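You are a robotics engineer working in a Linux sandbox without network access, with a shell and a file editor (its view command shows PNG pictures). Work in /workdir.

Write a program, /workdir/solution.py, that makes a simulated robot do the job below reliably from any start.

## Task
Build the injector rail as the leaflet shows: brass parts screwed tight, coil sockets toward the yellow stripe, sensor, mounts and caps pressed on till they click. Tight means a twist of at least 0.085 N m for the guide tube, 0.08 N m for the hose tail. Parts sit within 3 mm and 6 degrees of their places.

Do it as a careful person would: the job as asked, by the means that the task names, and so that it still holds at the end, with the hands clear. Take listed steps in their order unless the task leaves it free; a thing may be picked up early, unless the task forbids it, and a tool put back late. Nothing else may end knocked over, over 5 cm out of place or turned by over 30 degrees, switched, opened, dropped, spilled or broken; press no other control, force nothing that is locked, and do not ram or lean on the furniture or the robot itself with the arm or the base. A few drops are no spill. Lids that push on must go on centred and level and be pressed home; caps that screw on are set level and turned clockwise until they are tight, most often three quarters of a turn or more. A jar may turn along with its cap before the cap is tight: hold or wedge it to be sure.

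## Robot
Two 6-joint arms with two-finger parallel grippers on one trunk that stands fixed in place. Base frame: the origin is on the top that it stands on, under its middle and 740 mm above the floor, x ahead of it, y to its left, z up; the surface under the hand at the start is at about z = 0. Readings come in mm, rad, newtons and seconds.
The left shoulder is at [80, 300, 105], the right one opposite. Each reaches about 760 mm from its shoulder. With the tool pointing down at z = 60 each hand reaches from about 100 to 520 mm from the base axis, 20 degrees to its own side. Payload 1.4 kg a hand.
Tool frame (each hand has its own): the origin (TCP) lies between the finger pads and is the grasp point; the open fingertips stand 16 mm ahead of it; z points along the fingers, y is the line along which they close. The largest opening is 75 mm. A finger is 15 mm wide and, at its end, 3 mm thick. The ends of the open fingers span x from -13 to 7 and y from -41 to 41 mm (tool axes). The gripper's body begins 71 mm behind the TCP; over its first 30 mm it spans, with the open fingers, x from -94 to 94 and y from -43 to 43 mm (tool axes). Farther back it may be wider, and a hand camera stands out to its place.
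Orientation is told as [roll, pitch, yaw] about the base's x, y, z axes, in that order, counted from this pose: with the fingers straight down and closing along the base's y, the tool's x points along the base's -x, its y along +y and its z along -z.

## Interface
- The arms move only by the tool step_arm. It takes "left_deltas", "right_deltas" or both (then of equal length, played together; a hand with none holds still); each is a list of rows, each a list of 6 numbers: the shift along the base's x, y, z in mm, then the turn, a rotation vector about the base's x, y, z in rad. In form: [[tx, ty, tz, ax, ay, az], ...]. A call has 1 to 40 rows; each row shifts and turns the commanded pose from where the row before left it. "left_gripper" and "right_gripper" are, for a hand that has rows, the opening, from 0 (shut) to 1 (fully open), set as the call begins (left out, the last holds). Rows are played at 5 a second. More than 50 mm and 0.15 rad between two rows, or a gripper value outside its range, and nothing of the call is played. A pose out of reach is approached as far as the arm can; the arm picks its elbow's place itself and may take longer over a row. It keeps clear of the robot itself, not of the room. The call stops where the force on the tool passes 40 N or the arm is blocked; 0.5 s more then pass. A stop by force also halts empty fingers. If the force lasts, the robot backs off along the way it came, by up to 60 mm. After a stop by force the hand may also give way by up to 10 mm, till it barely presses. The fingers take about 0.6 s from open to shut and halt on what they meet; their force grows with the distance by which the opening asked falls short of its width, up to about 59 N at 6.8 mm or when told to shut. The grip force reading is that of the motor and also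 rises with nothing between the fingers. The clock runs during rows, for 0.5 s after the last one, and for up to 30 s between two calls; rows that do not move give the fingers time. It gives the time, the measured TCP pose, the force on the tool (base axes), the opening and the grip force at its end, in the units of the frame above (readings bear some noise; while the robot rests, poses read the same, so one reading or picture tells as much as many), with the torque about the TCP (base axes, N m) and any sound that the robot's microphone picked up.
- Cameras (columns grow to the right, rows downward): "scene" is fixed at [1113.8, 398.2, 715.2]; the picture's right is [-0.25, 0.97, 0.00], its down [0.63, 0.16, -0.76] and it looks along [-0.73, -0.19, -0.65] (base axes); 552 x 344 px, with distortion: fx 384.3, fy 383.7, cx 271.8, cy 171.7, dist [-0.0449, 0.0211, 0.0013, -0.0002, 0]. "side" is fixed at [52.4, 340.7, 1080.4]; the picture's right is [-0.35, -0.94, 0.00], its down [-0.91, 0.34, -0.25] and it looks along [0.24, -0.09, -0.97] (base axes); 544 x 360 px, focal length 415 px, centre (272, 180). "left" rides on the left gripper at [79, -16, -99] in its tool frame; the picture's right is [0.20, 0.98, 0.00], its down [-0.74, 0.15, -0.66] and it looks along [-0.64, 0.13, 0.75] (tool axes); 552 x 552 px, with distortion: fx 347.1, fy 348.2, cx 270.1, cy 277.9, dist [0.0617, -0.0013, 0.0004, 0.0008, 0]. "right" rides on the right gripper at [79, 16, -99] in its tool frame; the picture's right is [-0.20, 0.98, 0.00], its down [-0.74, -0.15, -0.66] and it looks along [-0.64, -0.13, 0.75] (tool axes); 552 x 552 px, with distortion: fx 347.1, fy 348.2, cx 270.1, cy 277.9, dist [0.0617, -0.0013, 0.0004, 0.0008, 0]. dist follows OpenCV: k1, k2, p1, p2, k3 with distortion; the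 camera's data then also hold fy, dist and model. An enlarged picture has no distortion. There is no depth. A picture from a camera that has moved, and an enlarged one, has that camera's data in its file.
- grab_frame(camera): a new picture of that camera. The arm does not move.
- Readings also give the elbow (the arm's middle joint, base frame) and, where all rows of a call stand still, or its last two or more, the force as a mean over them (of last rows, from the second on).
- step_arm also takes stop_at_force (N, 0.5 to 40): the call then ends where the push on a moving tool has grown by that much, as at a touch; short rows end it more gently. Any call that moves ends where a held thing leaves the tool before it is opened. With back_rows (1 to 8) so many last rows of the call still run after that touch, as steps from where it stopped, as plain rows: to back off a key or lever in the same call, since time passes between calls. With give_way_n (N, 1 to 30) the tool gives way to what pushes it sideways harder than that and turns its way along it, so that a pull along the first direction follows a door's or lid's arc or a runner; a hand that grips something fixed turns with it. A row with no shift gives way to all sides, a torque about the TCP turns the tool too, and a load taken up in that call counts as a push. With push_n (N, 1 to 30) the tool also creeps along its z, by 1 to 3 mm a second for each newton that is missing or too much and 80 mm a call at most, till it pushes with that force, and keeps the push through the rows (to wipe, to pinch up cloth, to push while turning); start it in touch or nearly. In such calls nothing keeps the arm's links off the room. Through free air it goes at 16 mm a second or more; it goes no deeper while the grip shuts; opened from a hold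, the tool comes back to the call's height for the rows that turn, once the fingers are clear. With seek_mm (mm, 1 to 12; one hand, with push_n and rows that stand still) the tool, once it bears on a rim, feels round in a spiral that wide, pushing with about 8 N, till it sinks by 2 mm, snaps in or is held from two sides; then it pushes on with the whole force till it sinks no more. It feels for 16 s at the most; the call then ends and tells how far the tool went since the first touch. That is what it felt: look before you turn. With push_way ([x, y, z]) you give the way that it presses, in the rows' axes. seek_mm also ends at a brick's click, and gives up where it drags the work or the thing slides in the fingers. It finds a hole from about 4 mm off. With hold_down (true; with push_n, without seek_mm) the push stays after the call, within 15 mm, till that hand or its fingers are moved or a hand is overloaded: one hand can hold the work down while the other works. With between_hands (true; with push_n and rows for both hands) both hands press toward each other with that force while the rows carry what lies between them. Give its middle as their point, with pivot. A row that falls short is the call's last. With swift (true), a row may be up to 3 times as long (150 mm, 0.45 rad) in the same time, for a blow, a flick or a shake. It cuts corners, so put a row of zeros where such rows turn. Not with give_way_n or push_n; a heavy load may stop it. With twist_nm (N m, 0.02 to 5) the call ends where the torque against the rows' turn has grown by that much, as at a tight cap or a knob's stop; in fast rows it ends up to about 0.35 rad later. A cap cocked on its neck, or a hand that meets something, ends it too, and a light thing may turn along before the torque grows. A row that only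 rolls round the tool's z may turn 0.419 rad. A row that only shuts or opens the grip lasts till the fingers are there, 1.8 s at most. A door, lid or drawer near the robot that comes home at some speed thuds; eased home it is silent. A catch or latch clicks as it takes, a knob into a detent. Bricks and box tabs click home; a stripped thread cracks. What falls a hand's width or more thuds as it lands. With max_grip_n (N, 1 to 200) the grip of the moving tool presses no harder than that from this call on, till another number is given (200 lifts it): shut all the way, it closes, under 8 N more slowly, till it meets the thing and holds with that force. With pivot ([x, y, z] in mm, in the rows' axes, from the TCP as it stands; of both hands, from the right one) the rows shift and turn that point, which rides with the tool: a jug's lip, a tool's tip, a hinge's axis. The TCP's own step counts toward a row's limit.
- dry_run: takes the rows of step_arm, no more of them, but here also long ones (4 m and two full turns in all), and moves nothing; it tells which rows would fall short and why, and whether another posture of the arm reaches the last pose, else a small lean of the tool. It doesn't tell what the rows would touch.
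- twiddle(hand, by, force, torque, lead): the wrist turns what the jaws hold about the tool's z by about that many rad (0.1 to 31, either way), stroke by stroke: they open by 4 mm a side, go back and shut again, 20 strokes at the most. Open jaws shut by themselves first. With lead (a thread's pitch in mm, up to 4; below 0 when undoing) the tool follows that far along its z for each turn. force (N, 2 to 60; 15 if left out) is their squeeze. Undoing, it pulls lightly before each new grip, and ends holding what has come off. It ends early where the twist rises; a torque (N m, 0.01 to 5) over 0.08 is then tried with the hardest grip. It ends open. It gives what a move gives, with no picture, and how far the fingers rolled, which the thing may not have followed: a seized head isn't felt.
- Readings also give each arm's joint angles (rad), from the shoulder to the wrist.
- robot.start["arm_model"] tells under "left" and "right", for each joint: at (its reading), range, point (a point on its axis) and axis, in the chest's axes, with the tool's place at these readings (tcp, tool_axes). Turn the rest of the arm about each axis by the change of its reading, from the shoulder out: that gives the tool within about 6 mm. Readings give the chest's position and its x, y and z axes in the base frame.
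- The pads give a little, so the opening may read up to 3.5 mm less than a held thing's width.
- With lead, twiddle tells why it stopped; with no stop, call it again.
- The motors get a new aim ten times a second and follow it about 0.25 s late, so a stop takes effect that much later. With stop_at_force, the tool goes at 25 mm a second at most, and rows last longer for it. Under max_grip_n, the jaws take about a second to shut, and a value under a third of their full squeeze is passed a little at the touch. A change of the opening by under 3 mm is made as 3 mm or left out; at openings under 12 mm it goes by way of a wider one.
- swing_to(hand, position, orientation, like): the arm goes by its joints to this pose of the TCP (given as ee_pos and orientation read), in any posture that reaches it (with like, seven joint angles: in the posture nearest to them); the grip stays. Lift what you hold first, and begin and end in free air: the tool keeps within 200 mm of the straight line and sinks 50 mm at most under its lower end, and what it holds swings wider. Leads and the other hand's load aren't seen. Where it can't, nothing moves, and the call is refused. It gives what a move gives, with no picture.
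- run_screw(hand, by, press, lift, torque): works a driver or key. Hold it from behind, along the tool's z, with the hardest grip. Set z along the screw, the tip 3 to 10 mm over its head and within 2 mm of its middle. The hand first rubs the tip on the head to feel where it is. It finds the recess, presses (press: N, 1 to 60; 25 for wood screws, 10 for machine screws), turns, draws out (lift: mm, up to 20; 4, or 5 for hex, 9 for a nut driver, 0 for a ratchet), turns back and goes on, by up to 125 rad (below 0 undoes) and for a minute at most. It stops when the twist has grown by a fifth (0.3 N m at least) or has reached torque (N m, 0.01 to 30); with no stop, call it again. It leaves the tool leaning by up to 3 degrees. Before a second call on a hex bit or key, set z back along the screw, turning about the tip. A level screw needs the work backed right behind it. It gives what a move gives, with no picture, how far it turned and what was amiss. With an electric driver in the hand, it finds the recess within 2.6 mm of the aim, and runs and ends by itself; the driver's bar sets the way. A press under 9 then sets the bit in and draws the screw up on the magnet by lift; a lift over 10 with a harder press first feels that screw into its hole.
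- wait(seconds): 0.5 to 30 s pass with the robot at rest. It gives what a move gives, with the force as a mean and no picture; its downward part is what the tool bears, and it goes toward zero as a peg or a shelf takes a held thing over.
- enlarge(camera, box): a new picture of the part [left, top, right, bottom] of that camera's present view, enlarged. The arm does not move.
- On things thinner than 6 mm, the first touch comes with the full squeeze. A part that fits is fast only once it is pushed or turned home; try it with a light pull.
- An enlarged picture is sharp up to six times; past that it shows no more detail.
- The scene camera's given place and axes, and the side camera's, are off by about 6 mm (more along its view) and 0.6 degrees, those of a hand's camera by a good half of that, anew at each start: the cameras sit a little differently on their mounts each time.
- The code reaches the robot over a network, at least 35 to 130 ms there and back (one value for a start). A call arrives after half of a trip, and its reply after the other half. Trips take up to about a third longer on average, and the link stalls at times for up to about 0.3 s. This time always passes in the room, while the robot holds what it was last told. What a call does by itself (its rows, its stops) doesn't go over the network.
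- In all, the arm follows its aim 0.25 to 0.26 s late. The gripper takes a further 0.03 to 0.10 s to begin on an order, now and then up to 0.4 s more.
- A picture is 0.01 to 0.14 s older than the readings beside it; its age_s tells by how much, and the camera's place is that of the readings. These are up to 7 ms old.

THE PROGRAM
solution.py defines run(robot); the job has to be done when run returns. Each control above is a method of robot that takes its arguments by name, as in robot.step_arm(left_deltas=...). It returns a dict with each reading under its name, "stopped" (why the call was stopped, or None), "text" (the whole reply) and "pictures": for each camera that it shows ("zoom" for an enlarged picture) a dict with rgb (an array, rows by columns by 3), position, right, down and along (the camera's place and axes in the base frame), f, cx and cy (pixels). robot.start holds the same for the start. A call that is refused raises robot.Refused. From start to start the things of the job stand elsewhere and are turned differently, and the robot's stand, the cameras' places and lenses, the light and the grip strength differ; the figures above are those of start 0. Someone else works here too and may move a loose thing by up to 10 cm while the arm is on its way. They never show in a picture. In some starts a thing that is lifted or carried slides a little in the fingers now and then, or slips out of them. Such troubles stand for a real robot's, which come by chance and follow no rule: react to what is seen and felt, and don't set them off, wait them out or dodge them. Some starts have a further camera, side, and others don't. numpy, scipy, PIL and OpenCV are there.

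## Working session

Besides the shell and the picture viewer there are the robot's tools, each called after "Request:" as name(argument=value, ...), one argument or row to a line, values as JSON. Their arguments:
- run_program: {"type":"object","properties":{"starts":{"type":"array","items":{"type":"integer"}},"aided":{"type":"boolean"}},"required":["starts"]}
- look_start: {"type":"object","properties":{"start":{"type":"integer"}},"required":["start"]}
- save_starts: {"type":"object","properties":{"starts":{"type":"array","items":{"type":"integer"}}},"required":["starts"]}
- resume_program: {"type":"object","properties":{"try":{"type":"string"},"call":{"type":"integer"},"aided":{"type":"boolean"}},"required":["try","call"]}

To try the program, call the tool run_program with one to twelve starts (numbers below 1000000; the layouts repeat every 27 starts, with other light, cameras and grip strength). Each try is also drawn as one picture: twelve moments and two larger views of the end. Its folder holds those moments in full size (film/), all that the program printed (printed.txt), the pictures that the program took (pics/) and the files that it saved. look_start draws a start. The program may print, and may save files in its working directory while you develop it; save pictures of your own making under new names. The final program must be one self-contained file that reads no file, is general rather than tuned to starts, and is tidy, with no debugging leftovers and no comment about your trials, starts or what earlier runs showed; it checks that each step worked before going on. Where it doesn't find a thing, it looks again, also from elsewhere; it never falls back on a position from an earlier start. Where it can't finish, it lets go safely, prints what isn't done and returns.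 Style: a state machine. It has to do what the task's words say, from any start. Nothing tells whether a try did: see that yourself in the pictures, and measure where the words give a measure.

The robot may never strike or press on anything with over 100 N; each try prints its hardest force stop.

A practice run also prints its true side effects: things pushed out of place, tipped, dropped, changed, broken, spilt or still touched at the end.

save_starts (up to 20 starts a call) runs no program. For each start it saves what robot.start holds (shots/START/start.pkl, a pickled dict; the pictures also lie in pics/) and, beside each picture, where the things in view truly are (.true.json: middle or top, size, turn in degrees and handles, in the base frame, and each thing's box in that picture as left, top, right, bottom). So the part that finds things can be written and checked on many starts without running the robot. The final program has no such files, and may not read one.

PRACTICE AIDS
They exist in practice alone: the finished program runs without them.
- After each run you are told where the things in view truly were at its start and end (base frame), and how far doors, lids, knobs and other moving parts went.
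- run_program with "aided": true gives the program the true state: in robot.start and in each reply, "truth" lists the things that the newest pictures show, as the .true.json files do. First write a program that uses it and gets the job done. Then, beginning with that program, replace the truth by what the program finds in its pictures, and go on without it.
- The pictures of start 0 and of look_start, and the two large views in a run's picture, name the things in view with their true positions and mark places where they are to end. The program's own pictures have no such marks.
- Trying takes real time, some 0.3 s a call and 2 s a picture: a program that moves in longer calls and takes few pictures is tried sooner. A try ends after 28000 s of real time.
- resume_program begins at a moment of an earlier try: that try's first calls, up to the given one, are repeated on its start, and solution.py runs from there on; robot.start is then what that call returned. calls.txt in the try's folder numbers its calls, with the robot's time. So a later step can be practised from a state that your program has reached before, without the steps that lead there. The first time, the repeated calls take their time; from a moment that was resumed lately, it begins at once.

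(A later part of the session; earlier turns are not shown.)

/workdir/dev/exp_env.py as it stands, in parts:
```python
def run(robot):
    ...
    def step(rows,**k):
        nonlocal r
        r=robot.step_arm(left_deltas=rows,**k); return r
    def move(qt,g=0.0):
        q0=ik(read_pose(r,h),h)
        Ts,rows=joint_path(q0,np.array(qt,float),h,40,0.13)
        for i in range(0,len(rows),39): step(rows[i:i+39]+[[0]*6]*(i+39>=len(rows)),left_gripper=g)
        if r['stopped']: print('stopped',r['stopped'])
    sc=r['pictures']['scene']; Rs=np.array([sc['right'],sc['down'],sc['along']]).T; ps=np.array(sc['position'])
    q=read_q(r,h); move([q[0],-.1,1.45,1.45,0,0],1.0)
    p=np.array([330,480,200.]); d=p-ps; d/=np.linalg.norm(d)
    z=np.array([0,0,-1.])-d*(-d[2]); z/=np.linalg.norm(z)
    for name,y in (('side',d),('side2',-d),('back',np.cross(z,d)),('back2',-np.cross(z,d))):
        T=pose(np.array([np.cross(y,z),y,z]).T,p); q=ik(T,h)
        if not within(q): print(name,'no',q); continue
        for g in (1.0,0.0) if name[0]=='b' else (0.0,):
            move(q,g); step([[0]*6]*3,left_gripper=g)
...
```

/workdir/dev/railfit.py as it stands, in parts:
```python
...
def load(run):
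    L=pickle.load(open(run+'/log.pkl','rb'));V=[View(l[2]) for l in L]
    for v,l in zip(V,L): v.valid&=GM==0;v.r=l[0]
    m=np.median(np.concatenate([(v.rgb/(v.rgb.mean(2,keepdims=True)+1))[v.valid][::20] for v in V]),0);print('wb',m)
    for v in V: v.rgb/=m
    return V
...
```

View /tmp/a.png

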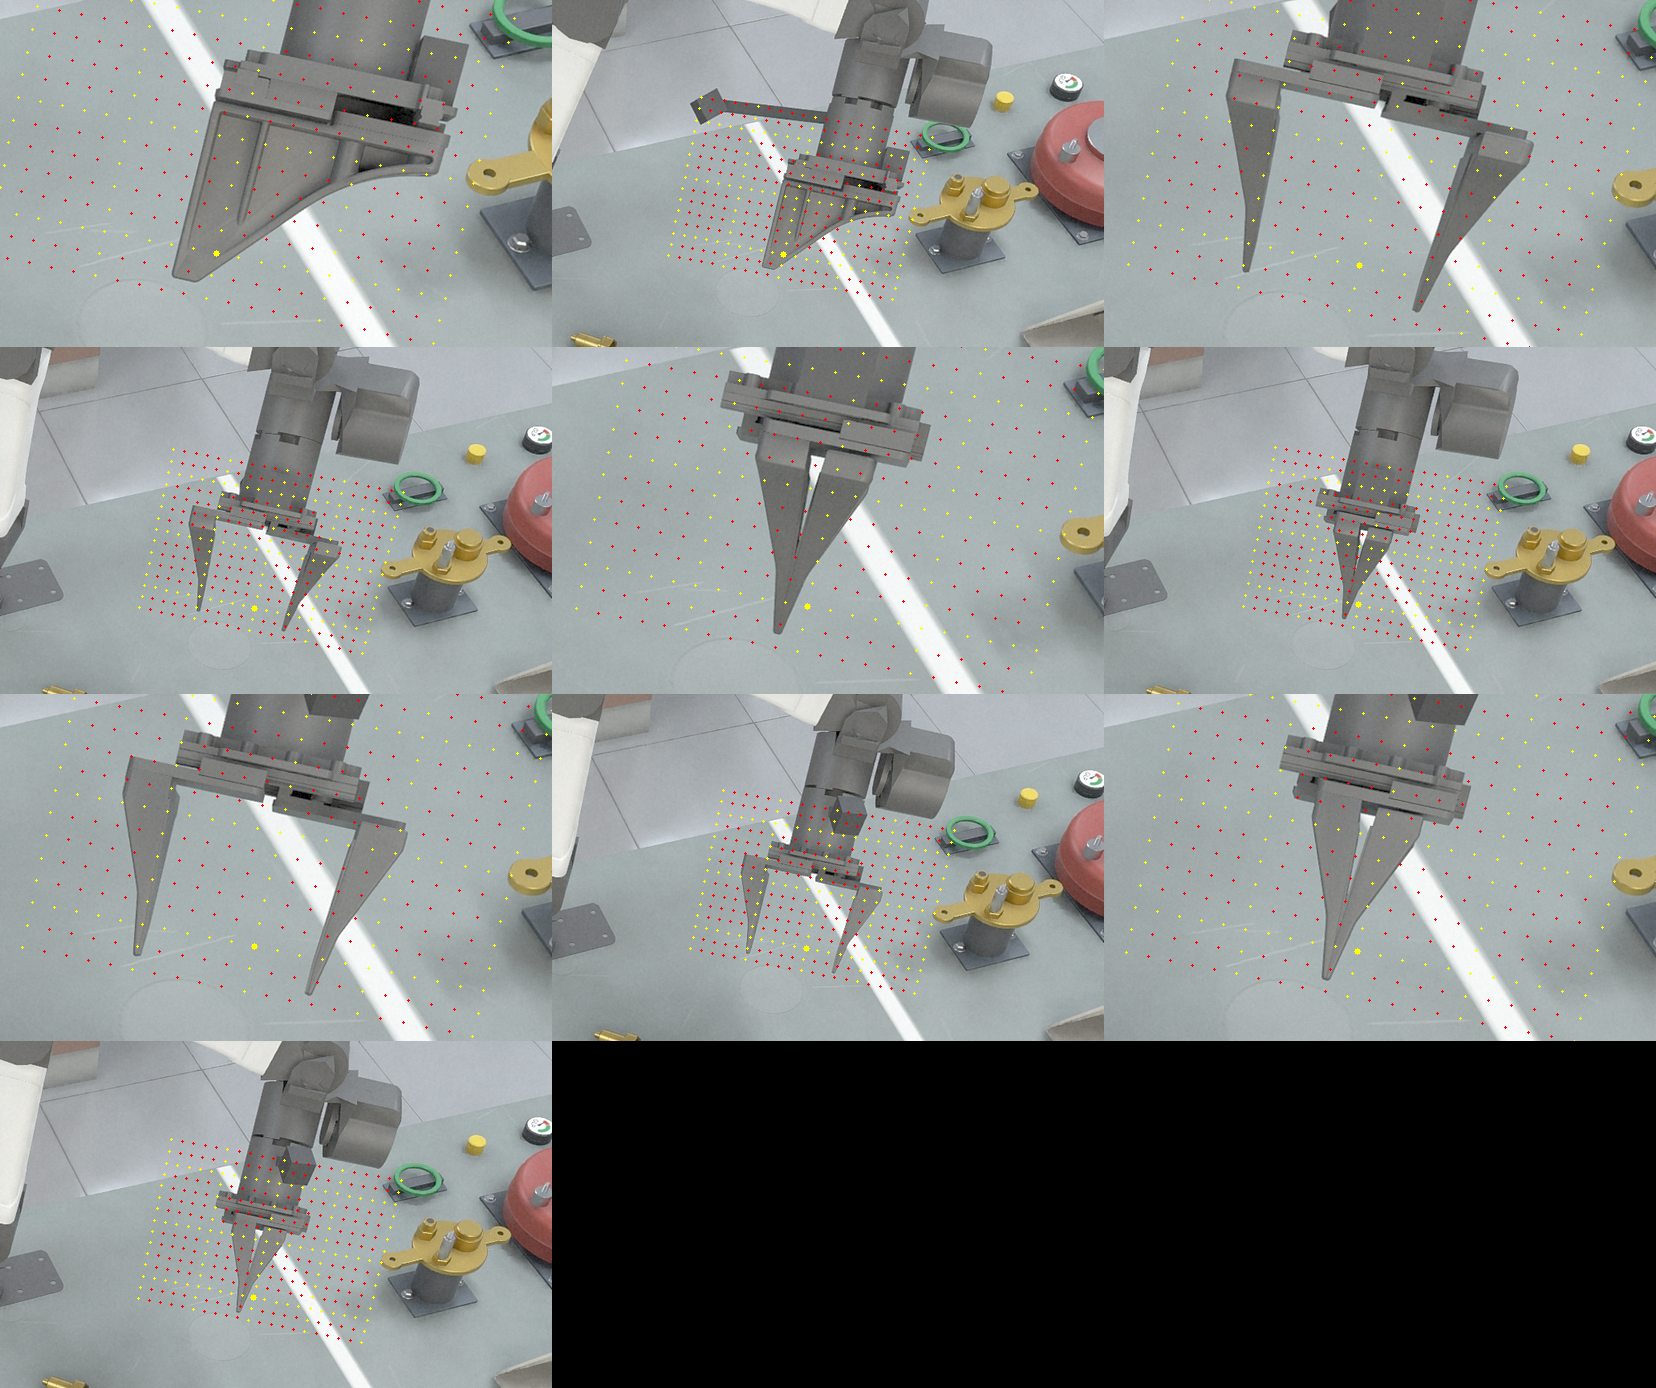

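```bash
mkdir -p /workdir/src && cd /workdir/src && cat > a_geo.py <<'E'
import itertools
import math

import cv2
import numpy as np
from scipy.spatial import ConvexHull

DEG = math.pi / 180
UP = np.array([0.0, 0.0, 1.0])
HANDS = ("left", "right")


# ------------------------------------------------------------------ geometry

def rx(a):
    c, s = math.cos(a), math.sin(a)
    return np.array([[1, 0, 0], [0, c, -s], [0, s, c]])


def ry(a):
    c, s = math.cos(a), math.sin(a)
    return np.array([[c, 0, s], [0, 1, 0], [-s, 0, c]])


def rz(a):
    c, s = math.cos(a), math.sin(a)
    return np.array([[c, -s, 0], [s, c, 0], [0, 0, 1]])


def turn(vector):
    return cv2.Rodrigues(np.asarray(vector, float))[0]


def turn_vector(R):
    axis = np.array([R[2, 1] - R[1, 2], R[0, 2] - R[2, 0], R[1, 0] - R[0, 1]]) / 2
    sine, cosine = math.sqrt(axis @ axis), (R[0, 0] + R[1, 1] + R[2, 2] - 1) / 2
    if sine < 1e-4:
        return axis if cosine > 0 else cv2.Rodrigues(np.ascontiguousarray(R))[0].ravel()
    return axis * math.atan2(sine, cosine) / sine


def pose(R=None, p=(0, 0, 0)):
    T = np.eye(4)
    T[:3, 3] = p
    if R is not None:
        T[:3, :3] = R
    return T


def shift(x=0.0, y=0.0, z=0.0):
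    return pose(p=(x, y, z))


def flat(x, y, yaw):
    return pose(rz(yaw), (x, y, 0))


def inv(T):
    return pose(T[:3, :3].T, -T[:3, :3].T @ T[:3, 3])


def apply(T, points):
    return np.asarray(points, float) @ T[:3, :3].T + T[:3, 3]


def small(d):
    """The pose that shifts by d[:3] and turns by d[3:]."""
    return pose(turn(d[3:]), d[:3])


def gap(A, B):
    """The six numbers d with A @ small(d) = B."""
    D = inv(A) @ B
    return np.concatenate([D[:3, 3], turn_vector(D[:3, :3])])


def adjoint(T):
    """Carries a small motion in the frame T over to the frame that T is given in."""
    A = np.zeros((6, 6))
    A[:3, :3] = A[3:, 3:] = T[:3, :3]
    A[:3, 3:] = np.cross(T[:3, 3], T[:3, :3].T).T
    return A


def spread(mm, degrees):
    """The covariance of a pose from its standard deviations."""
    return np.diag(np.concatenate([np.ones(3) * mm, np.ones(3) * degrees * DEG]) ** 2)


def norm(v):
    return float(np.linalg.norm(v))


def angle(a, b):
    return math.acos(np.clip(np.dot(a, b) / norm(a) / norm(b), -1, 1))


def wrap(a):
    return (a + math.pi) % (2 * math.pi) - math.pi


# ---------------------------------------------------------------- kinematics

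DOWN = np.diag([-1.0, 1.0, -1.0])
SIDE = {"left": 1, "right": -1}
UPPER_ARM, FOREARM, FOREARM_BEND, WRIST_LINK = 264.0, 252.24, 0.2402, 74.0
WRIST_TO_TCP = np.array([44.0, 0.0, 166.3])
JOINT_LOW = np.array([-2.58, -1.536, 0.035, -1.536, -1.536, -2.059])
JOINT_HIGH = np.array([2.58, 2.059, 3.054, 1.536, 1.536, 2.059])


def arm_base(hand):
    return np.array([60.0, 300.0 * SIDE[hand], 105.0])


def skeleton(q, hand):
    """Shoulder, elbow, wrist pitch and wrist yaw joints, and the tool's pose."""
    c, s = math.cos(q[0]), math.sin(q[0])
    pitch = q[1] + q[2] + q[3]
    r, z, joints = 20.0, 105.0, []
    for length, a in ((0, 0), (UPPER_ARM, q[1]), (FOREARM, q[1] + q[2] - FOREARM_BEND), (WRIST_LINK, pitch)):
        r, z = r + length * math.sin(a), z + length * math.cos(a)
        joints.append((60 + r * c, 300 * SIDE[hand] + r * s, z))
    R = rz(q[0]) @ ry(pitch) @ rx(-q[4]) @ rz(-q[5])
    return joints, pose(R, R @ WRIST_TO_TCP + joints[3])


def forward(q, hand):
    return skeleton(q, hand)[1]


def inverse(T, hand):
    """The joint angles for a tool pose, elbow up, or None beyond the arm's length."""
    R = T[:3, :3]
    wrist = T[:3, 3] - R @ WRIST_TO_TCP - arm_base(hand)
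    swing = math.atan2(wrist[1], wrist[0])
    A = rz(-swing) @ R
    yaw = math.asin(min(1.0, max(-1.0, A[1, 2])))
    pitch = math.atan2(A[0, 2], A[2, 2]) % (2 * math.pi)
    B = (ry(pitch) @ rx(-yaw)).T @ A
    r = math.hypot(wrist[0], wrist[1]) - 20 - WRIST_LINK * math.sin(pitch)
    z = wrist[2] - WRIST_LINK * math.cos(pitch)
    c = (r * r + z * z - UPPER_ARM ** 2 - FOREARM ** 2) / (2 * UPPER_ARM * FOREARM)
    if abs(c) > 1:
        return None
    bend = math.acos(c)
    shoulder = math.atan2(r, z) - math.atan2(FOREARM * math.sin(bend), UPPER_ARM + FOREARM * c)
    elbow = bend + FOREARM_BEND
    return np.array([swing, shoulder, elbow, pitch - shoulder - elbow, yaw, -math.atan2(B[1, 0], B[0, 0])])


def joint_room(q):
    """How far the joint nearest to its end still is from it."""
    if q is None:
        return -1.0
    return min((q - JOINT_LOW).min(), (JOINT_HIGH - q).min(), q[2] - FOREARM_BEND - 0.1)


def read_pose(reading, hand):
    roll, pitch, yaw = reading[hand + "_orientation"]
    return pose(rz(yaw) @ ry(pitch) @ rx(roll) @ DOWN, reading[hand + "_ee_pos"])


E
cat > b_models.py <<'E'
# -------------------------------------------------------------------- models

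class Model:
    """A rigid thing made of convex solids, each given as (paint, corner points)."""

    def __init__(self, solids, spacing=2.0):
        self.paints = np.array([paint for paint, _ in solids])
        self.corners = [np.array(points, float) for _, points in solids]
        self.points = np.concatenate(self.corners)
        self.centres = np.array([(p.min(0) + p.max(0)) / 2 for p in self.corners])
        self.radii = np.array([np.linalg.norm(p - c, axis=1).max() for p, c in zip(self.corners, self.centres)])
        planes, samples = [], []
        for k, points in enumerate(self.corners):
            hull = ConvexHull(points)
            planes.append(np.unique(hull.equations.round(5), axis=0))
            for face, others in enumerate(hull.neighbors):
                for j, other in enumerate(others):
                    one, two = hull.equations[face], hull.equations[other]
                    if other > face and one[:3] @ two[:3] < 0.9999:
                        a, b = points[np.delete(hull.simplices[face], j)]
                        n = max(1, round(norm(b - a) / spacing))
                        rest = np.concatenate([(b - a) / norm(b - a), one, two, [k, norm(b - a) / n]])
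                        samples += [np.concatenate([a + (b - a) * (i + 0.5) / n, rest]) for i in range(n)]
        most = max(map(len, planes))
        self.planes = np.array([np.concatenate([p, p[[0] * (most - len(p))]]) for p in planes])
        self.samples = np.array(samples)

    def outline(self, eye):
        """Points on the solids' outlines as seen from eye: place, tangent, outward way, solid, length."""
        s, eye = self.samples, np.append(eye, 1)
        s = s[(s[:, 6:10] @ eye > 0) != (s[:, 10:14] @ eye > 0)]
        return s[:, :3], s[:, 3:6], s[:, 6:9] + s[:, 10:13], s[:, 14].astype(int), s[:, 15]

    def hit(self, eye, rays):
        """For rays of unit length: the distance to the first solid met, and which that is."""
        to = self.centres - eye
        along = rays @ to.T
        ray, solid = np.nonzero((to * to).sum(1) - along ** 2 < self.radii ** 2)
        slope = np.einsum("nfk,nk->nf", self.planes[solid, :, :3], rays[ray])
        t = -(self.planes @ np.append(eye, 1))[solid] / np.where(np.abs(slope) < 1e-9, 1e-9, slope)
        enter = np.where(slope <= -1e-9, t, -np.inf).max(1, initial=-np.inf)
        leave = np.where(slope > -1e-9, t, np.inf).min(1, initial=np.inf)
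        met = (enter < leave) & (enter > 0)
        table = np.full(along.shape, np.inf)
        table[ray[met], solid[met]] = enter[met]
        return table.min(1), table.argmin(1)


def box(paint, x, y, z):
    return paint, list(itertools.product(x, y, z))


def lathe(paint, profile, x=0.0, y=0.0, sides=32):
    """A solid about an upright axis, from (height, radius) pairs."""
    around = np.arange(sides) * 2 * math.pi / sides
    return paint, [(x + r * math.cos(a), y + r * math.sin(a), z) for z, r in profile for a in around]


def rod(paint, r, z0, z1, x=0.0, y=0.0, sides=32):
    return lathe(paint, [(z0, r), (z1, r)], x, y, sides)


def hole(paint, r, z, x=0.0, y=0.0):
    return rod(paint, r, z - 0.05, z + 0.05, x, y)


SEAT_X, SEAT_YS, END_Y, PEG_X = 10.5, (-63.0, -21.0, 21.0, 63.0), 104.0, -30.0
RAIL = Model(
    [box("blue", (-49.3, 49.3), (-149.4, 149.4), (0, 12)),
     box("yellow", (-47.7, -35.5), (-85.1, 85.1), (11.9, 12.1)),
     box("steel", (-9.2, 30.2), (-120.5, 120.5), (12, 36.8)),
     rod("steel", 8, 36.8, 44.8, SEAT_X, END_Y), hole("black", 4.3, 44.8, SEAT_X, END_Y),
     rod("steel", 10.3, 36.8, 49.6, SEAT_X, -END_Y), hole("black", 4.3, 49.6, SEAT_X, -END_Y)]
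    + [box("steel", (-42.1, -9.2), (y - 12.5, y + 12.5), (12, 24.6)) for y in (-END_Y, END_Y)]
    + [rod("steel", 8.5, 36.8, 44.9, SEAT_X, y) for y in SEAT_YS]
    + [hole("black", 6.5, 44.9, SEAT_X, y) for y in SEAT_YS]
    + [box("unsure", (-33, -9), (y - 4, y + 4), (18, 26)) for y in SEAT_YS], spacing=5.0)

FINGER = [("black", [(x, y, z) for z, back, thick in part for x in (back, 4.8) for y in (0, thick)])
          for part in ([(16, -4.8, 2.5), (-12, -30, 6)], [(-12, -30, 6), (-49, -64, 20.5), (-57, -64, 20.5)])]
FINGER += [box("black", (-88, -50), (0, 21), (-57, -42)), box("black", (-93, 5), (-30, 22), (-66, -54))]
PALM = [box("black", (-93, 5), (-48, 48), (-80, -57)), rod("black", 30, -170, -78, -44, sides=12)]


def hand_solids(width):
    """The corner points of the hand's solids in the tool frame."""
    fingers = [(np.array(p) + [0, width / 2, 0]) * [1, s, 1] for s in (1, -1) for _, p in FINGER]
    return fingers + [np.array(p, float) for _, p in PALM]


E
cat > c_vision.py <<'E'
# ------------------------------------------------------------------ pictures

# For each paint: weights on the logarithms of red, green and blue (against the table's colour),
# and the values between which a pixel comes to count as that paint.
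TINTS = {
    "blue": ((-1, 0, 1), 0.1, 0.7),
    "yellow": ((0.7, 0.3, -1), 0.15, 0.9),
    "brass": ((0.7, 0.3, -1), 0.15, 0.8),
    "green": ((-0.65, 1, -0.35), 0.08, 0.5),
    "orange": ((1, -0.6, -0.4), 0.2, 0.8),
    "black": ((-1 / 3, -1 / 3, -1 / 3), 0.05, 1.0),
}


def tint(paint, logs):
    weights, low, high = TINTS[paint]
    return np.clip((logs @ np.float32(weights) - low) / (high - low), 0, 1)


def table_colour(pictures):
    """The most common colour in a camera's pictures."""
    pixels = np.concatenate([cv2.blur(p["rgb"], (5, 5))[4:270:8, 4::8].reshape(-1, 3) for p in pictures])
    pixels = pixels[(pixels.min(1) > 50) & (pixels.max(1) < 235)].astype(float)
    chroma = np.log(pixels[:, [0, 2]] / pixels[:, [1]])
    centre = np.median(chroma, axis=0)
    for radius in (0.08, 0.05, 0.04, 0.04):
        distance = np.linalg.norm(chroma - centre, axis=1)
        near = distance <= max(radius, np.percentile(distance, 10))
        centre = chroma[near].mean(0)
    return np.median(pixels[near, 1]) * np.exp([centre[0], 0, centre[1]])


class View:
    """A hand camera's picture without distortion, with the joint readings that go with it."""

    def __init__(self, picture, hand, q, width, table):
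        self.hand, self.q, self.width = hand, q, width
        self.f, self.centre = float(picture["f"]), np.array([picture["cx"], picture["cy"]], float) - 0.5
        rgb = np.float32(picture["rgb"]) * np.float32(128 / table)
        self.size = rgb.shape[1::-1]
        self.inside = np.ones(rgb.shape[:2], bool)
        if picture.get("dist") is not None:
            plain = np.array([[self.f, 0, self.centre[0]], [0, self.f, self.centre[1]], [0, 0, 1]])
            lens = plain.copy()
            lens[1, 1] = picture.get("fy", self.f)
            u, v = cv2.initUndistortRectifyMap(lens, np.array(picture["dist"], float), None, plain,
                                               self.size, cv2.CV_32FC1)
            rgb = np.maximum(cv2.remap(rgb, u, v, cv2.INTER_CUBIC, borderMode=cv2.BORDER_REPLICATE), 0)
            self.inside = (u > 0) & (v > 0) & (u < self.size[0] - 1) & (v < self.size[1] - 1)
        self.rgb = cv2.GaussianBlur(rgb, (0, 0), 0.7)
        self.valid = self.inside
        self.logs = np.log((self.rgb + 10) / 138)

    def pixels(self, points):
        return points[..., :2] / np.maximum(points[..., 2:], 1.0) * self.f + self.centre

    def rays(self, uv):
        xy = (np.asarray(uv, float) - self.centre) / self.f
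        rays = np.concatenate([xy, np.ones_like(xy[..., :1])], axis=-1)
        return rays / np.linalg.norm(rays, axis=-1, keepdims=True)

    def sees(self, uv):
        u, v = np.rint(np.clip(uv, -5, 5000)).astype(int).T
        ok = (u >= 0) & (v >= 0) & (u < self.size[0]) & (v < self.size[1])
        return (ok & self.valid[v * ok, u * ok]).T

    def cover(self, solids, T, grow=0):
        """The pixels that convex solids cover; T is their pose in the camera's frame."""
        mask = np.zeros(self.inside.shape, np.uint8)
        for corners in solids:
            points = apply(T, corners)
            front, back = points[points[:, 2] >= 10], points[points[:, 2] < 10]
            if len(front) and len(back):
                share = (front[:, None, 2:] - 10) / (front[:, None, 2:] - back[None, :, 2:])
                front = np.concatenate([front, (front[:, None] + share * (back - front[:, None])).reshape(-1, 3)])
            if len(front):
                cv2.fillConvexPoly(mask, cv2.convexHull(np.int32(self.pixels(front) * 8)), 1, shift=3)
        if grow:
            mask = cv2.dilate(mask, cv2.getStructuringElement(cv2.MORPH_ELLIPSE, (2 * grow + 1,) * 2))
        return mask > 0

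    def hide_hand(self, mount, margin):
        self.valid = self.inside & ~self.cover(hand_solids(self.width), inv(mount), round(margin * self.f / 140))


def sample(image, uv):
    uv = np.float32(uv)
    return cv2.remap(image, uv[..., 0], uv[..., 1], cv2.INTER_LINEAR, borderMode=cv2.BORDER_REPLICATE)


def first_paint(scene, rays):
    """The distance and paint of what each ray meets first; scene lists (model, pose in the camera)."""
    distance, paint = np.full(len(rays), np.inf), np.full(len(rays), "table", "U8")
    for model, T in scene:
        t, solid = model.hit(inv(T)[:3, 3], rays @ T[:3, :3])
        paint = np.where(t < distance, model.paints[solid], paint)
        distance = np.minimum(t, distance)
    return distance, paint


class Outline:
    """The part of a model's outline that a view shows, with the paint on either side of it."""

    def __init__(self, view, model, T, others=()):
        points, tangents, outward, solid, length = model.outline(inv(T)[:3, 3])
        place = apply(T, points)
        uv = view.pixels(place)
        along = view.pixels(apply(T, points + 0.1 * tangents)) - uv
        scale = np.linalg.norm(along, axis=1) + 1e-9
        normals = along[:, ::-1] * [1, -1] / scale[:, None]
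        normals *= np.sign(((view.pixels(apply(T, points + 0.1 * outward)) - uv) * normals).sum(1))[:, None]
        own = model.paints[solid]
        keep = np.flatnonzero((place[:, 2] > 25) & view.sees(uv) & (own != "unsure"))
        scene, depth = [(model, T), *others], np.linalg.norm(place[keep], axis=1)
        probe = normals[keep] * max(1.0, 0.4 * view.f / max(25.0, norm(T[:3, 3])))
        front, _ = first_paint(scene, place[keep] / depth[:, None])
        _, inner = first_paint(scene, view.rays(uv[keep] - probe))
        _, outer = first_paint(scene, view.rays(uv[keep] + probe))
        good = (front > depth - 0.6) & (inner == own[keep]) & (outer != inner) & (outer != "unsure")
        keep = keep[good]
        self.view, self.points, self.normals = view, points[keep], normals[keep]
        self.inner, self.outer = inner[good], outer[good]
        self.weight = np.minimum(1.0, length[keep] * scale[keep] * 10 / 3)

    def search(self, T, reach):
        """Looks for the edge across each point. Gives where it is, and how distinct (0 for none)."""
        view, n = self.view, len(self.points)
        uv = view.pixels(apply(T, self.points))
        if not n:
            return uv, np.zeros(0)
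        steps = np.arange(-math.ceil(reach) - 4, math.ceil(reach) + 4.1, 0.5)
        lines = uv[:, None] + self.normals[:, None] * steps[:, None]
        rgb = sample(view.rgb, lines)
        logs = np.log((rgb + 10) / 138)
        signal = np.zeros(logs.shape[:2], np.float32)
        tinted = np.zeros(n, bool)
        for paint in TINTS:
            sign = (self.inner == paint) * 1.0 - (self.outer == paint)
            if paint == "black":
                sign[tinted] = 0
            if sign.any():
                signal += sign[:, None] * tint(paint, logs)
                tinted |= sign != 0
        fall = (signal[:, 5:-11] + signal[:, 2:-14] - signal[:, 11:-5] - signal[:, 14:-2]) / 2
        plain = np.linalg.norm((logs[:, 5:-11] - logs[:, 11:-5]) @ CONTRAST, axis=2)
        fall = np.where(tinted[:, None], fall, np.minimum(plain, 0.6))
        seen = view.sees(lines)
        fall *= seen[:, 2:-14] & seen[:, 14:-2]
        best = (fall * np.exp(-0.5 * (steps[8:-8] / (1.2 * reach)) ** 2)).argmax(1)
        rows = np.arange(n)
        across = rgb[rows, best + 4] - rgb[rows, best + 12]
        chroma = np.isin(self.inner, CHROMATIC) | np.isin(self.outer, CHROMATIC)
        across -= 0.8 * across.mean(1, keepdims=True) * chroma[:, None]
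        slope = np.maximum(np.einsum("nsk,nk->ns", rgb[:, :-2] - rgb[:, 2:], across), 0) ** 2
        slope *= np.abs(steps[1:-1] - steps[best + 8, None]) <= 2
        offset = (slope * steps[1:-1]).sum(1) / (slope.sum(1) + 1e-9)
        strength = np.clip(fall[rows, best] * 4 - 0.4, 0, 1) * (slope.sum(1) > 0)
        return uv + self.normals * offset[:, None], strength


CHROMATIC = [paint for paint in TINTS if paint != "black"]
CONTRAST = np.float32([[0.5, 2, 1], [0.5, -2, 1], [0.5, 0, -2]])


class Fit:
    """Fits a model's outline to a view, from an expected pose in the camera and its covariance.

    pose: the fitted pose; step: from the expected pose to it; information: what the edges tell of it;
    support: the share of the outline that was found; length: how much outline there was to find.
    """

    def __init__(self, view, model, expected, covariance, reach, others=()):
        prior = np.zeros((7, 7))
        prior[:6, :6], prior[6, 6] = np.linalg.inv(covariance), 1 / 0.25 ** 2
        x, data = np.zeros(7), np.zeros((7, 7))
        self.pose, self.support, self.length = expected, 0.0, 0.0
        fine = max(2.0, 0.5 * view.f / norm(expected[:3, 3]))
        reaches = [reach * 0.62 ** k for k in range(12) if reach * 0.62 ** k > fine] + [fine, fine]
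        for reach in reaches:
            outline = Outline(view, model, self.pose, others)
            found, strength = outline.search(self.pose, reach)
            if np.count_nonzero(strength) < 5:
                self.support = 0.0
                break
            noise, points, normals = max(0.7, reach / 3), outline.points, outline.normals
            for _ in range(3):
                place = apply(self.pose, points)
                miss = ((found - view.pixels(place)) * normals).sum(1) - x[6]
                g = np.column_stack([normals, -(normals * place[:, :2]).sum(1) / place[:, 2]])
                g = (g * view.f / place[:, 2:]) @ self.pose[:3, :3]
                J = np.column_stack([g, np.cross(points, g), np.ones(len(g))])
                weight = outline.weight * strength / (noise ** 2 + 2 * miss ** 2)
                data = J.T @ (J * weight[:, None])
                d = np.linalg.solve(data + prior, J.T @ (weight * miss) - prior @ x)
                self.pose = self.pose @ small(d[:6])
                x = np.append(gap(expected, self.pose), x[6] + d[6])
            self.length = outline.weight.sum()
            self.support = (outline.weight * strength / (1 + (2 * miss / fine) ** 4)).sum() / self.length
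            self.outline, self.found, self.miss, self.strength = outline, found, miss, strength
        self.step, self.surprise = x[:6], math.sqrt(x[:6] @ prior[:6, :6] @ x[:6])
        self.information = data[:6, :6] - np.outer(data[:6, 6], data[6, :6]) / (data[6, 6] + prior[6, 6])
        self.covariance = covariance


def absorb(P, J, fit):
    """A Kalman step for a state with covariance P, on which the fitted pose depends by J."""
    S, H, C = fit.covariance, fit.information, P @ J.T
    P = P - C @ H @ np.linalg.solve(np.eye(6) + S @ H, C.T)
    return C @ np.linalg.solve(S, fit.step), (P + P.T) / 2


E
cat > d_calib.py <<'E'
# --------------------------------------------------------------- calibration

CAMERA_NOISE = spread((0.5, 0.5, 0.5), (0.2, 0.2, 0.2))


def stated_mount(reading, hand):
    picture = reading["pictures"][hand]
    u, _, v = np.linalg.svd(np.array([picture["right"], picture["down"], picture["along"]], float).T)
    return inv(read_pose(reading, hand)) @ pose(u @ v, picture["position"])


def gravity_load(q, hand):
    """How the arm's weight bears on each joint, as lever arms in units of 100 mm."""
    joints, T = skeleton(q, hand)
    weight, out = apply(T, (-44, 0, -100)), np.array([math.cos(q[0]), math.sin(q[0]), 0])
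    yaw_axis = rz(q[0]) @ ry(q[1] + q[2] + q[3])[:, 0]
    levers = [(weight - joint) @ out for joint in joints[:3]]
    return np.array([0, *levers, np.cross(weight - joints[3], UP) @ yaw_axis, 0]) / 100


class Calibration:
    """A Kalman filter for each arm's joint errors and camera mount, and for the rail's place."""

    PER_ARM = np.concatenate([np.array([1.0, 1.0, 1.0, 2.0, 2.0, 2.0]) * DEG, [2.5] * 3, [0.4 * DEG] * 3,
                              np.array([0.15, 0.15, 0.3, 0.3]) * DEG])

    def __init__(self, start):
        self.stated = {hand: stated_mount(start, hand) for hand in HANDS}
        self.sigma = np.concatenate([self.PER_ARM, self.PER_ARM, [20, 20, 6 * DEG]])
        self.reset((0, 0, 0))

    def reset(self, rail):
        self.x, self.P = np.concatenate([np.zeros(len(self.sigma) - 3), rail]), np.diag(self.sigma ** 2)

    def span(self, hand):
        first = HANDS.index(hand) * len(self.PER_ARM)
        return slice(first, first + len(self.PER_ARM))

    def joint_error(self, hand, q, x=None):
        own = (self.x if x is None else x)[self.span(hand)]
        return own[:6] + np.concatenate([[0], own[12:16], [0]]) * gravity_load(q, hand)

    def tool(self, hand, q, x=None):
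        return forward(q + self.joint_error(hand, q, x), hand)

    def mount(self, hand, x=None):
        return self.stated[hand] @ small((self.x if x is None else x)[self.span(hand)][6:12])

    def camera(self, view, x=None):
        return self.tool(view.hand, view.q, x) @ self.mount(view.hand, x)

    def rail(self, x=None):
        return flat(*(self.x if x is None else x)[-3:])

    def linearise(self, hand, function):
        """A pose that depends on the state, and its derivative."""
        T, n = function(self.x), len(self.x)
        J = np.zeros((6, n))
        for i in [*range(n)[self.span(hand)], n - 3, n - 2, n - 1]:
            x = self.x.copy()
            x[i] += 1e-5
            J[:, i] = gap(T, function(x)) / 1e-5
        return T, J

    def expect(self, view, place):
        """Where a view should show the frame place(x), the derivative of that, and its covariance."""
        T, J = self.linearise(view.hand, lambda x: inv(self.camera(view, x)) @ place(x))
        A = adjoint(inv(T))
        return T, J, J @ self.P @ J.T + A @ CAMERA_NOISE @ A.T

    def absorb(self, J, fit):
        step, self.P = absorb(self.P, J, fit)
        self.x = self.x + step


def rail_pattern(draw):
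    """What the rail's blue and yellow should look like; draw(x0, x1, half length, z) gives a mask."""
    stripe, plate = draw(-48, -35.5, 85, 12), draw(-49, 49, 149, 10)
    metal = np.maximum(draw(-9, 30, 120, 36), draw(-9, 30, 120, 14))
    blue = np.clip(plate - metal - stripe, 0, 1)
    return blue - 0.5 * (draw(-62, 62, 165, 10) - blue), 3 * stripe - 0.5 * draw(-62, 30, 110, 12)


def rail_colours(view):
    return [np.clip(3 * tint(paint, view.logs) - 1.4, -0.4, 1) * view.valid for paint in ("blue", "yellow")]


def table_grid(cell, z):
    xs, ys = np.arange(-100, 900, cell), np.arange(-900, 1000, cell)
    return np.stack([*np.meshgrid(xs, ys, indexing="ij"), np.full((len(xs), len(ys)), z)], -1).astype(float)


def on_table(view, camera, grid):
    """Where a view shows the grid's points, and how steeply it looks at each (0 where it doesn't)."""
    place = apply(inv(camera), grid)
    uv = view.pixels(place)
    steep = (camera[2, 3] - grid[..., 2]) / np.linalg.norm(place, axis=-1)
    return uv, steep * (view.sees(uv) & (place[..., 2] > 20))


def find_rail_roughly(views, calibration):
    """The rail's x, y and yaw in a plan drawn from all views, and how well it matches (0 to 1)."""
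    cell, half = 6, 30
    grid = table_grid(cell, 14)
    plans, total = np.zeros((2, *grid.shape[:2]), np.float32), 0.02
    for view in views:
        uv, steep = on_table(view, calibration.camera(view), grid)
        plans += [sample(cv2.blur(image, (4, 4)), uv) * steep ** 4 for image in rail_colours(view)]
        total = total + steep ** 4
    plans, best = np.float32(plans / total), (-1.0, None)
    for yaw in np.arange(-180, 180, 4) * DEG:
        def draw(x0, x1, length, _):
            mask = np.zeros((2 * half + 1,) * 2, np.float32)
            corners = np.array([(x0, -length), (x1, -length), (x1, length), (x0, length)]) @ rz(yaw)[:2, :2].T
            return cv2.fillConvexPoly(mask, np.int32((corners[:, ::-1] / cell + half) * 8), 1, shift=3)
        pattern = rail_pattern(draw)
        score = sum(cv2.filter2D(plan, -1, p, borderType=cv2.BORDER_CONSTANT) for plan, p in zip(plans, pattern))
        score /= sum(np.maximum(p, 0).sum() for p in pattern)
        if score.max() > best[0]:
            best = (float(score.max()), (*grid[np.unravel_index(score.argmax(), score.shape)][:2], yaw))
    return best[1], best[0]


def align_rail(view, T, reach):
    """Turns the camera so that the rail's colours, expected at T, match the picture's."""
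    size, pad = (view.size[0] // 4, view.size[1] // 4), math.ceil(reach / 4)
    images = [cv2.resize(np.float32(c), size, interpolation=cv2.INTER_AREA) for c in rail_colours(view)]
    best = (-np.inf, T)
    for roll in np.arange(-3, 4) * min(2.2 * DEG, reach / view.f / 4):
        rolled = pose(rz(roll)) @ T

        def draw(x0, x1, length, z):
            mask = np.zeros((size[1] + 2 * pad, size[0] + 2 * pad), np.float32)
            points = apply(rolled, [(x, y, z) for x in (x0, x1) for y in np.linspace(-length, length, 12)])
            points = points[points[:, 2] > 20]
            if len(points) > 2:
                uv = (view.pixels(points) - 1.5) / 4 + pad
                cv2.fillConvexPoly(mask, cv2.convexHull(np.int32(uv * 8)), 1, shift=3)
            return mask
        score = sum(cv2.matchTemplate(p, image, cv2.TM_CCORR) for p, image in zip(rail_pattern(draw), images))
        _, top, _, (u, v) = cv2.minMaxLoc(score)
        if top > best[0]:
            best = (top, pose(turn(np.array([v - pad, pad - u, 0]) * 4 / view.f)) @ rolled)
    return best[1]


def pixel_doubt(view, T, covariance, points):
    """The largest standard deviation, in pixels, of some points of a model at T."""
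    place = apply(T, points)
    shown = (place[:, 2] > 25) & view.sees(view.pixels(place))
    doubt = 0.0
    for p, there in zip(np.array(points, float)[shown], place[shown]):
        J = T[:3, :3] @ np.column_stack([np.eye(3), np.cross(np.eye(3), p).T])
        J = (J[:2] - np.outer(there[:2] / there[2], J[2])) * view.f / there[2]
        doubt = max(doubt, math.sqrt(np.linalg.eigvalsh(J @ covariance @ J.T)[-1]))
    return doubt


RAIL_MARKS = [(x, y, 20) for x in (-42, 10, 45) for y in (-140, -70, 0, 70, 140)]


def sight_rail(view, calibration, mounted=()):
    """Fits the rail in a view and learns from it. mounted lists (model, pose in the camera)."""
    T, J, S = calibration.expect(view, calibration.rail)
    shown = view.sees(view.pixels(apply(T, RAIL_MARKS))) & (apply(T, RAIL_MARKS)[:, 2] > 25)
    doubt, scale = pixel_doubt(view, T, S, RAIL_MARKS), view.f / max(norm(T[:3, 3]), 120)
    rough = doubt > 3.5 * scale
    if shown.sum() < (8 if rough else 3):
        return None
    first = align_rail(view, T, min(3 * doubt, 70)) if rough else T
    fit = Fit(view, RAIL, T, S, 10 * scale if rough else 2.5 * doubt + 2, mounted, first)
    if fit.support < 0.45 or fit.surprise > 6 or fit.length < 60:
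        return None
    calibration.absorb(J, fit)
    return fit


E
python3 - <<'E'
import re
s=open('/workdir/src/c_vision.py').read()
s=s.replace("def __init__(self, view, model, expected, covariance, reach, others=()):","def __init__(self, view, model, expected, covariance, reach, others=(), first=None):")
s=s.replace("""        x, data = np.zeros(7), np.zeros((7, 7))
        self.pose, self.support, self.length = expected, 0.0, 0.0
""","""        self.pose, self.support, self.length = expected if first is None else first, 0.0, 0.0
        x, data = np.append(gap(expected, self.pose), 0), np.zeros((7, 7))
""")
open('/workdir/src/c_vision.py','w').write(s)
E
cat > /workdir/dev/L.py <<'E'
import glob,pickle,time,sys,json
for _f in sorted(glob.glob('/workdir/src/[a-x]_*.py')): exec(compile(open(_f).read(),_f,'exec'))
np.set_printoptions(precision=2,suppress=True,linewidth=170)
def start_of(s): return pickle.load(open(f'/workdir/shots/{s}/start.pkl','rb'))
def load_survey(s,run=None):
    L=pickle.load(open(glob.glob(f'/workdir/runs/{run or "*"}_start{s}/log.pkl')[0],'rb'))
    if len(L[0])==3: L=[('left',l[0],None,l[2]) for l in L]
    cal=Calibration(start_of(s));tc={h:table_colour([l[3] for l in L if l[0]==h]) for h in set(l[0] for l in L)};V=[]
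    for h,r,_,p in L:
        v=View(p,h,inverse(read_pose(r,h),h),r[h+'_gripper_width'],tc[h]);v.hide_hand(cal.mount(h),6);v.r=r;V.append(v)
    return V,cal
def drawfit(v,fit,k=1,im=None):
    if im is None: im=cv2.resize(np.clip(v.rgb*(.6+.4*v.valid[...,None]),0,255),None,fx=k,fy=k,interpolation=cv2.INTER_CUBIC).clip(0,255).astype('u1')
    if fit is not None and hasattr(fit,'outline'):
        for u,e,st in zip(v.pixels(apply(fit.pose,fit.outline.points)),fit.miss,fit.strength):
            cv2.circle(im,tuple(np.int32((u+.5)*k)),1 if k>1 else 0,(0,255,0) if abs(e)<1 and st>.3 else (255,0,0) if st>.3 else (255,0,255),-1)
    return im
def sheet(ims,n,path='/tmp/a.png'):
    h=max(i.shape[0] for i in ims);w=max(i.shape[1] for i in ims)
    ims=[cv2.copyMakeBorder(i,0,h-i.shape[0],0,w-i.shape[1],0) for i in ims]
    while len(ims)%n: ims.append(ims[0]*0)
    cv2.imwrite(path,np.vstack([np.hstack(ims[i:i+n]) for i in range(0,len(ims),n)])[...,::-1])
def label(im,t):
    im=np.ascontiguousarray(im);cv2.putText(im,t,(3,13),0,.42,(0,0,0),3);cv2.putText(im,t,(3,13),0,.42,(255,255,0),1);return im
E
cd /workdir && cat > /tmp/t.py <<'E'
exec(open('/workdir/dev/L.py').read())
ims=[]
for s in range(12):
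    V,cal=load_survey(s,'007');t=time.time()
    r,sc=find_rail_roughly(V[:20],cal);cal.reset(r);t1=time.time()-t
    def shown(v): 
        P=apply(inv(cal.camera(v))@cal.rail(),RAIL_MARKS);return -(v.sees(v.pixels(P))&(P[:,2]>25)).sum()
    F=[(v,sight_rail(v,cal)) for v in sorted(V,key=shown) if shown(v)<-2]
    print(s,np.array(r)*[1,1,57.3],round(sc,2),cal.x[-3:]*[1,1,57.3],' '.join(v.hand[0]+('%d/%.1f'%(f.support*100,f.surprise) if f else '-') for v,f in F),'%.1f %.1f'%(t1,time.time()-t))
    if s<3: ims+=[drawfit(*F[0]),drawfit(*F[3])]
sheet(ims,3)
E
python3 /tmp/t.py
```

```text
0 [326. 144.  -4.] 0.24 [307.15 146.61  -1.24] l85/1.8 r67/3.4 r73/1.7 l83/3.2 l79/2.6 l85/2.4 l80/2.1 l76/1.6 r83/1.4 l78/1.8 l78/1.1 l71/1.5 l84/1.5 l- l77/1.4 0.9 1.6
1 [368. 354.  -4.] 0.37 [380.6  347.24  -5.72] r78/2.6 l84/1.3 l84/2.5 l80/2.1 l82/0.8 l87/1.6 l81/2.3 r50/2.3 l92/1.6 l- l82/0.8 l- l84/2.4 l- 0.8 1.3
2 [308. 372.   4.] 0.41 [294.08 373.9    6.74] r75/2.3 l83/2.3 l63/2.3 l80/2.8 l78/1.4 l68/1.2 l80/1.6 l62/1.1 r64/2.4 l73/1.5 l91/1.9 l74/1.8 l86/1.3 l83/1.2 l90/1.7 l- l- l- 0.8 1.5
3 [ 866.    660.   -180.01] 0.3 [ 866.    660.   -180.01] l- l- l- l- l- 0.8 1.0
4 [ 362.   -402.    100.01] 0.26 [ 362.   -402.    100.01] l- r- l- l- r- 0.9 1.0
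5 [314. 432.   4.] 0.43 [316.19 428.5    3.07] r- l75/1.0 l86/1.4 l71/2.0 l78/1.3 l79/1.8 l76/1.2 l75/1.5 l78/1.1 l83/1.6 r- l83/1.4 l65/0.8 l- l88/1.0 l89/1.0 0.9 1.5
6 [374. 222.  -4.] 0.39 [361.98 237.26  -0.01] r65/3.1 r75/3.1 l87/2.0 l75/1.7 l77/2.6 l94/1.4 l78/1.4 l79/1.7 l85/3.4 l78/1.4 l- r- l73/1.2 l79/1.2 l84/1.9 0.8 1.5
7 [350. 144.  -4.] 0.27 [335.97 169.72  -1.91] r59/2.6 l88/2.7 r68/1.7 l87/3.6 l77/1.6 l73/2.3 l80/1.6 r81/0.7 l79/1.5 l74/1.6 l78/1.0 l92/1.7 l92/1.1 l- 0.8 1.5
8 [320. 204.   0.] 0.44 [329.83 208.72   1.29] r65/2.3 r75/2.6 l84/0.9 l82/2.0 l80/1.4 l83/1.7 l78/0.8 l85/2.1 l78/2.1 l77/1.5 l86/1.3 r- l77/1.1 l- 0.8 1.5
9 [314. 408.   0.] 0.22 [326.34 415.59  -3.14] r73/2.3 l83/1.7 l86/2.1 l78/1.8 l82/1.4 l90/1.6 l82/1.0 l80/1.5 l84/0.9 l89/1.9 r- l75/0.9 l- l84/1.0 0.8 1.4
10 [302. 366.  -4.] 0.26 [325.77 357.75  -4.78] r73/0.7 l80/3.0 l75/2.7 l55/1.9 l77/1.3 l73/1.0 l82/1.0 r- l85/0.8 l76/0.9 l- l85/1.2 l88/0.6 l69/0.6 l77/0.6 l- 0.8 1.5
11 [344. 294.  -4.] 0.28 [317.05 292.94  -0.69] r72/1.3 l77/2.0 l90/2.0 r83/1.9 l73/2.0 l91/1.5 l75/1.6 l79/2.3 l74/1.7 l77/1.7 l95/1.8 l86/1.3 l80/1.5 l- l69/0.7 0.9 1.6
```

View /tmp/a.png

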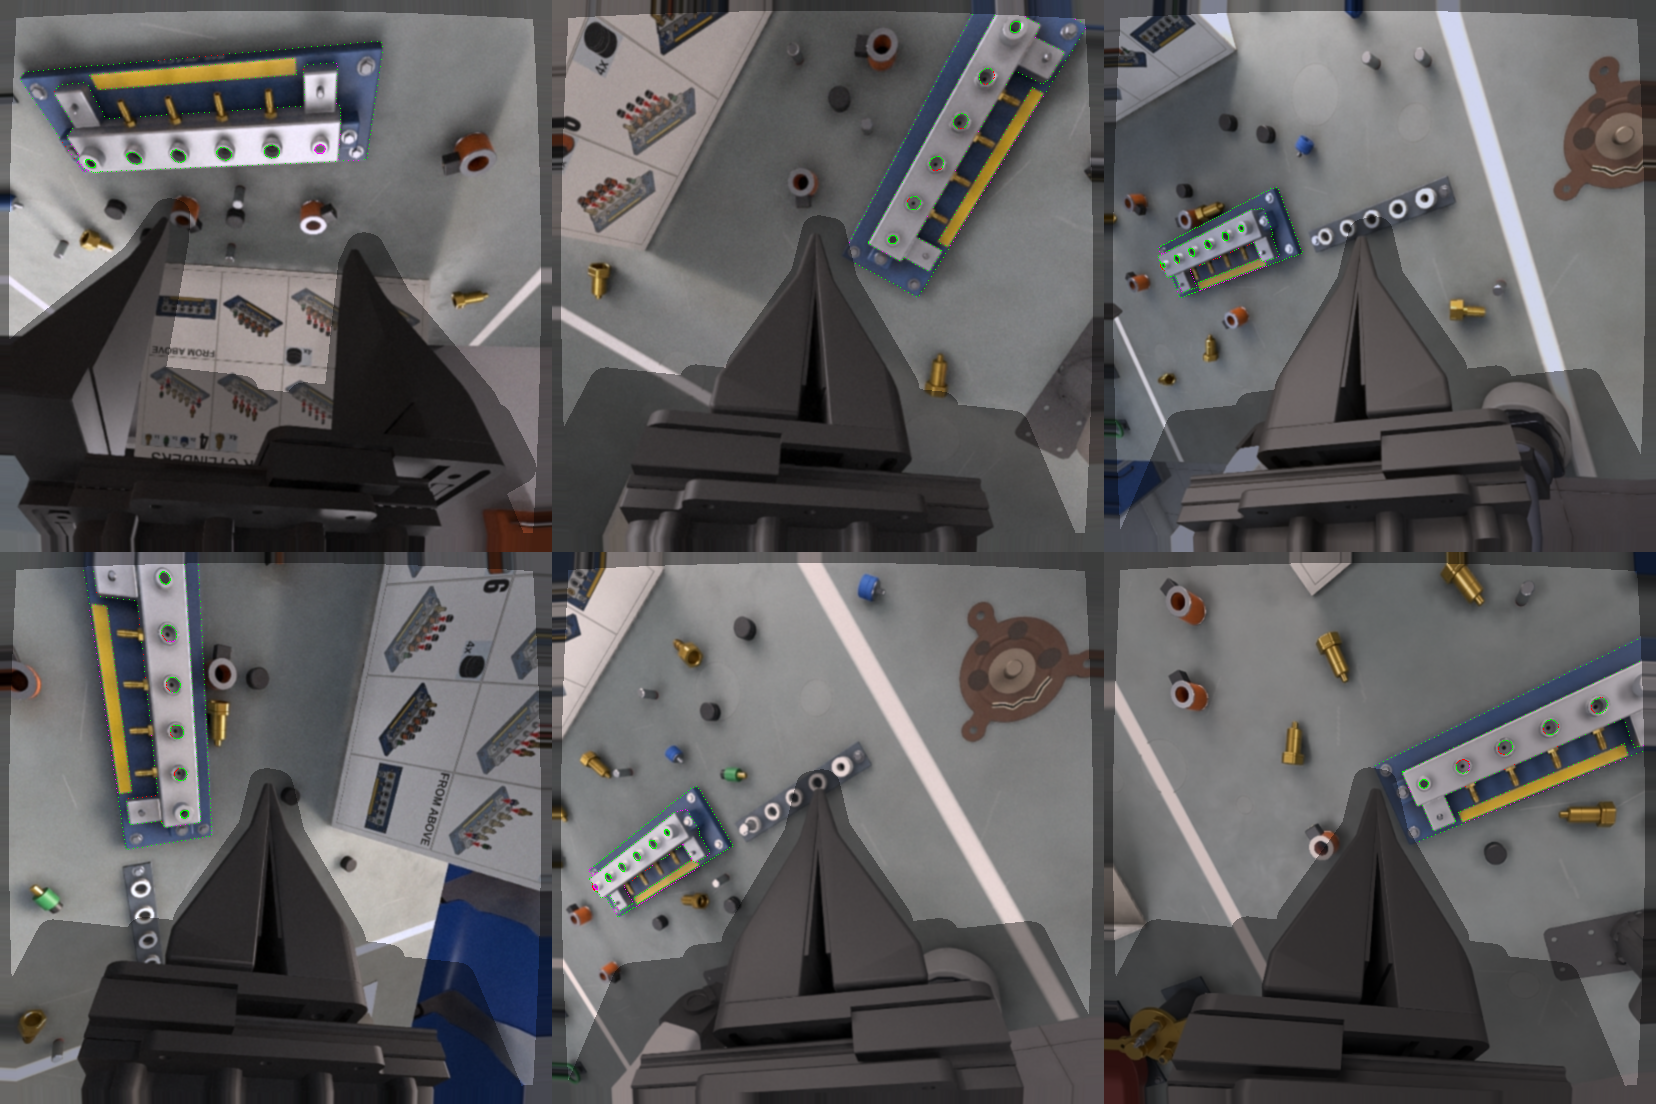

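```bash
cd /workdir && cat > dev/exp_fric.py <<'E'
import pickle
def run(robot):
    rng=np.random.default_rng(0); r=robot.start; log=[]
    cmd={h:read_pose(r,h) for h in HANDS}
    def go(qs,n):
        nonlocal r
        k={}
        for h in HANDS:
            q0=inverse(cmd[h],h); rows=[]
            for s in np.linspace(0,1,n+1)[1:]:
                T=forward(q0+(qs[h]-q0)*s,h)
                rows.append([float(x) for x in [*(T[:3,3]-cmd[h][:3,3]),*turn_vector(T[:3,:3]@cmd[h][:3,:3].T)]]); cmd[h]=T
            k[h+'_deltas']=rows
        r=robot.step_arm(**k)
        log.append({h:(qs[h].copy(),inverse(read_pose(r,h),h),r[h+'_contact_force'],r[h+'_torque'],n) for h in HANDS})
    for rad in (270,400):
        q={h:inverse(pose(DOWN,[60+rad,300*SIDE[h]-30,105]),h) for h in HANDS}
        go(q,10)
        for d,n in ((1,10),(-1,16),(1,16),(0,2)):
            for _ in range(n):
                q={h:q[h]+d*np.array([.05,.05,.05,.15,.15,.15])*DEG for h in HANDS}; go(q,1)
        for _ in range(50):
            a=rng.choice([.1,.3,1.5]); c={h:q[h]+rng.normal(0,1,6)*np.array([1,1,1,2,2,2])*a*DEG for h in HANDS}; go(c,3 if a>1 else 1)
    pickle.dump(log,open('log.pkl','wb'))
E
cat src/a_geo.py dev/exp_fric.py > solution.py
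```

```text
(no output)
```

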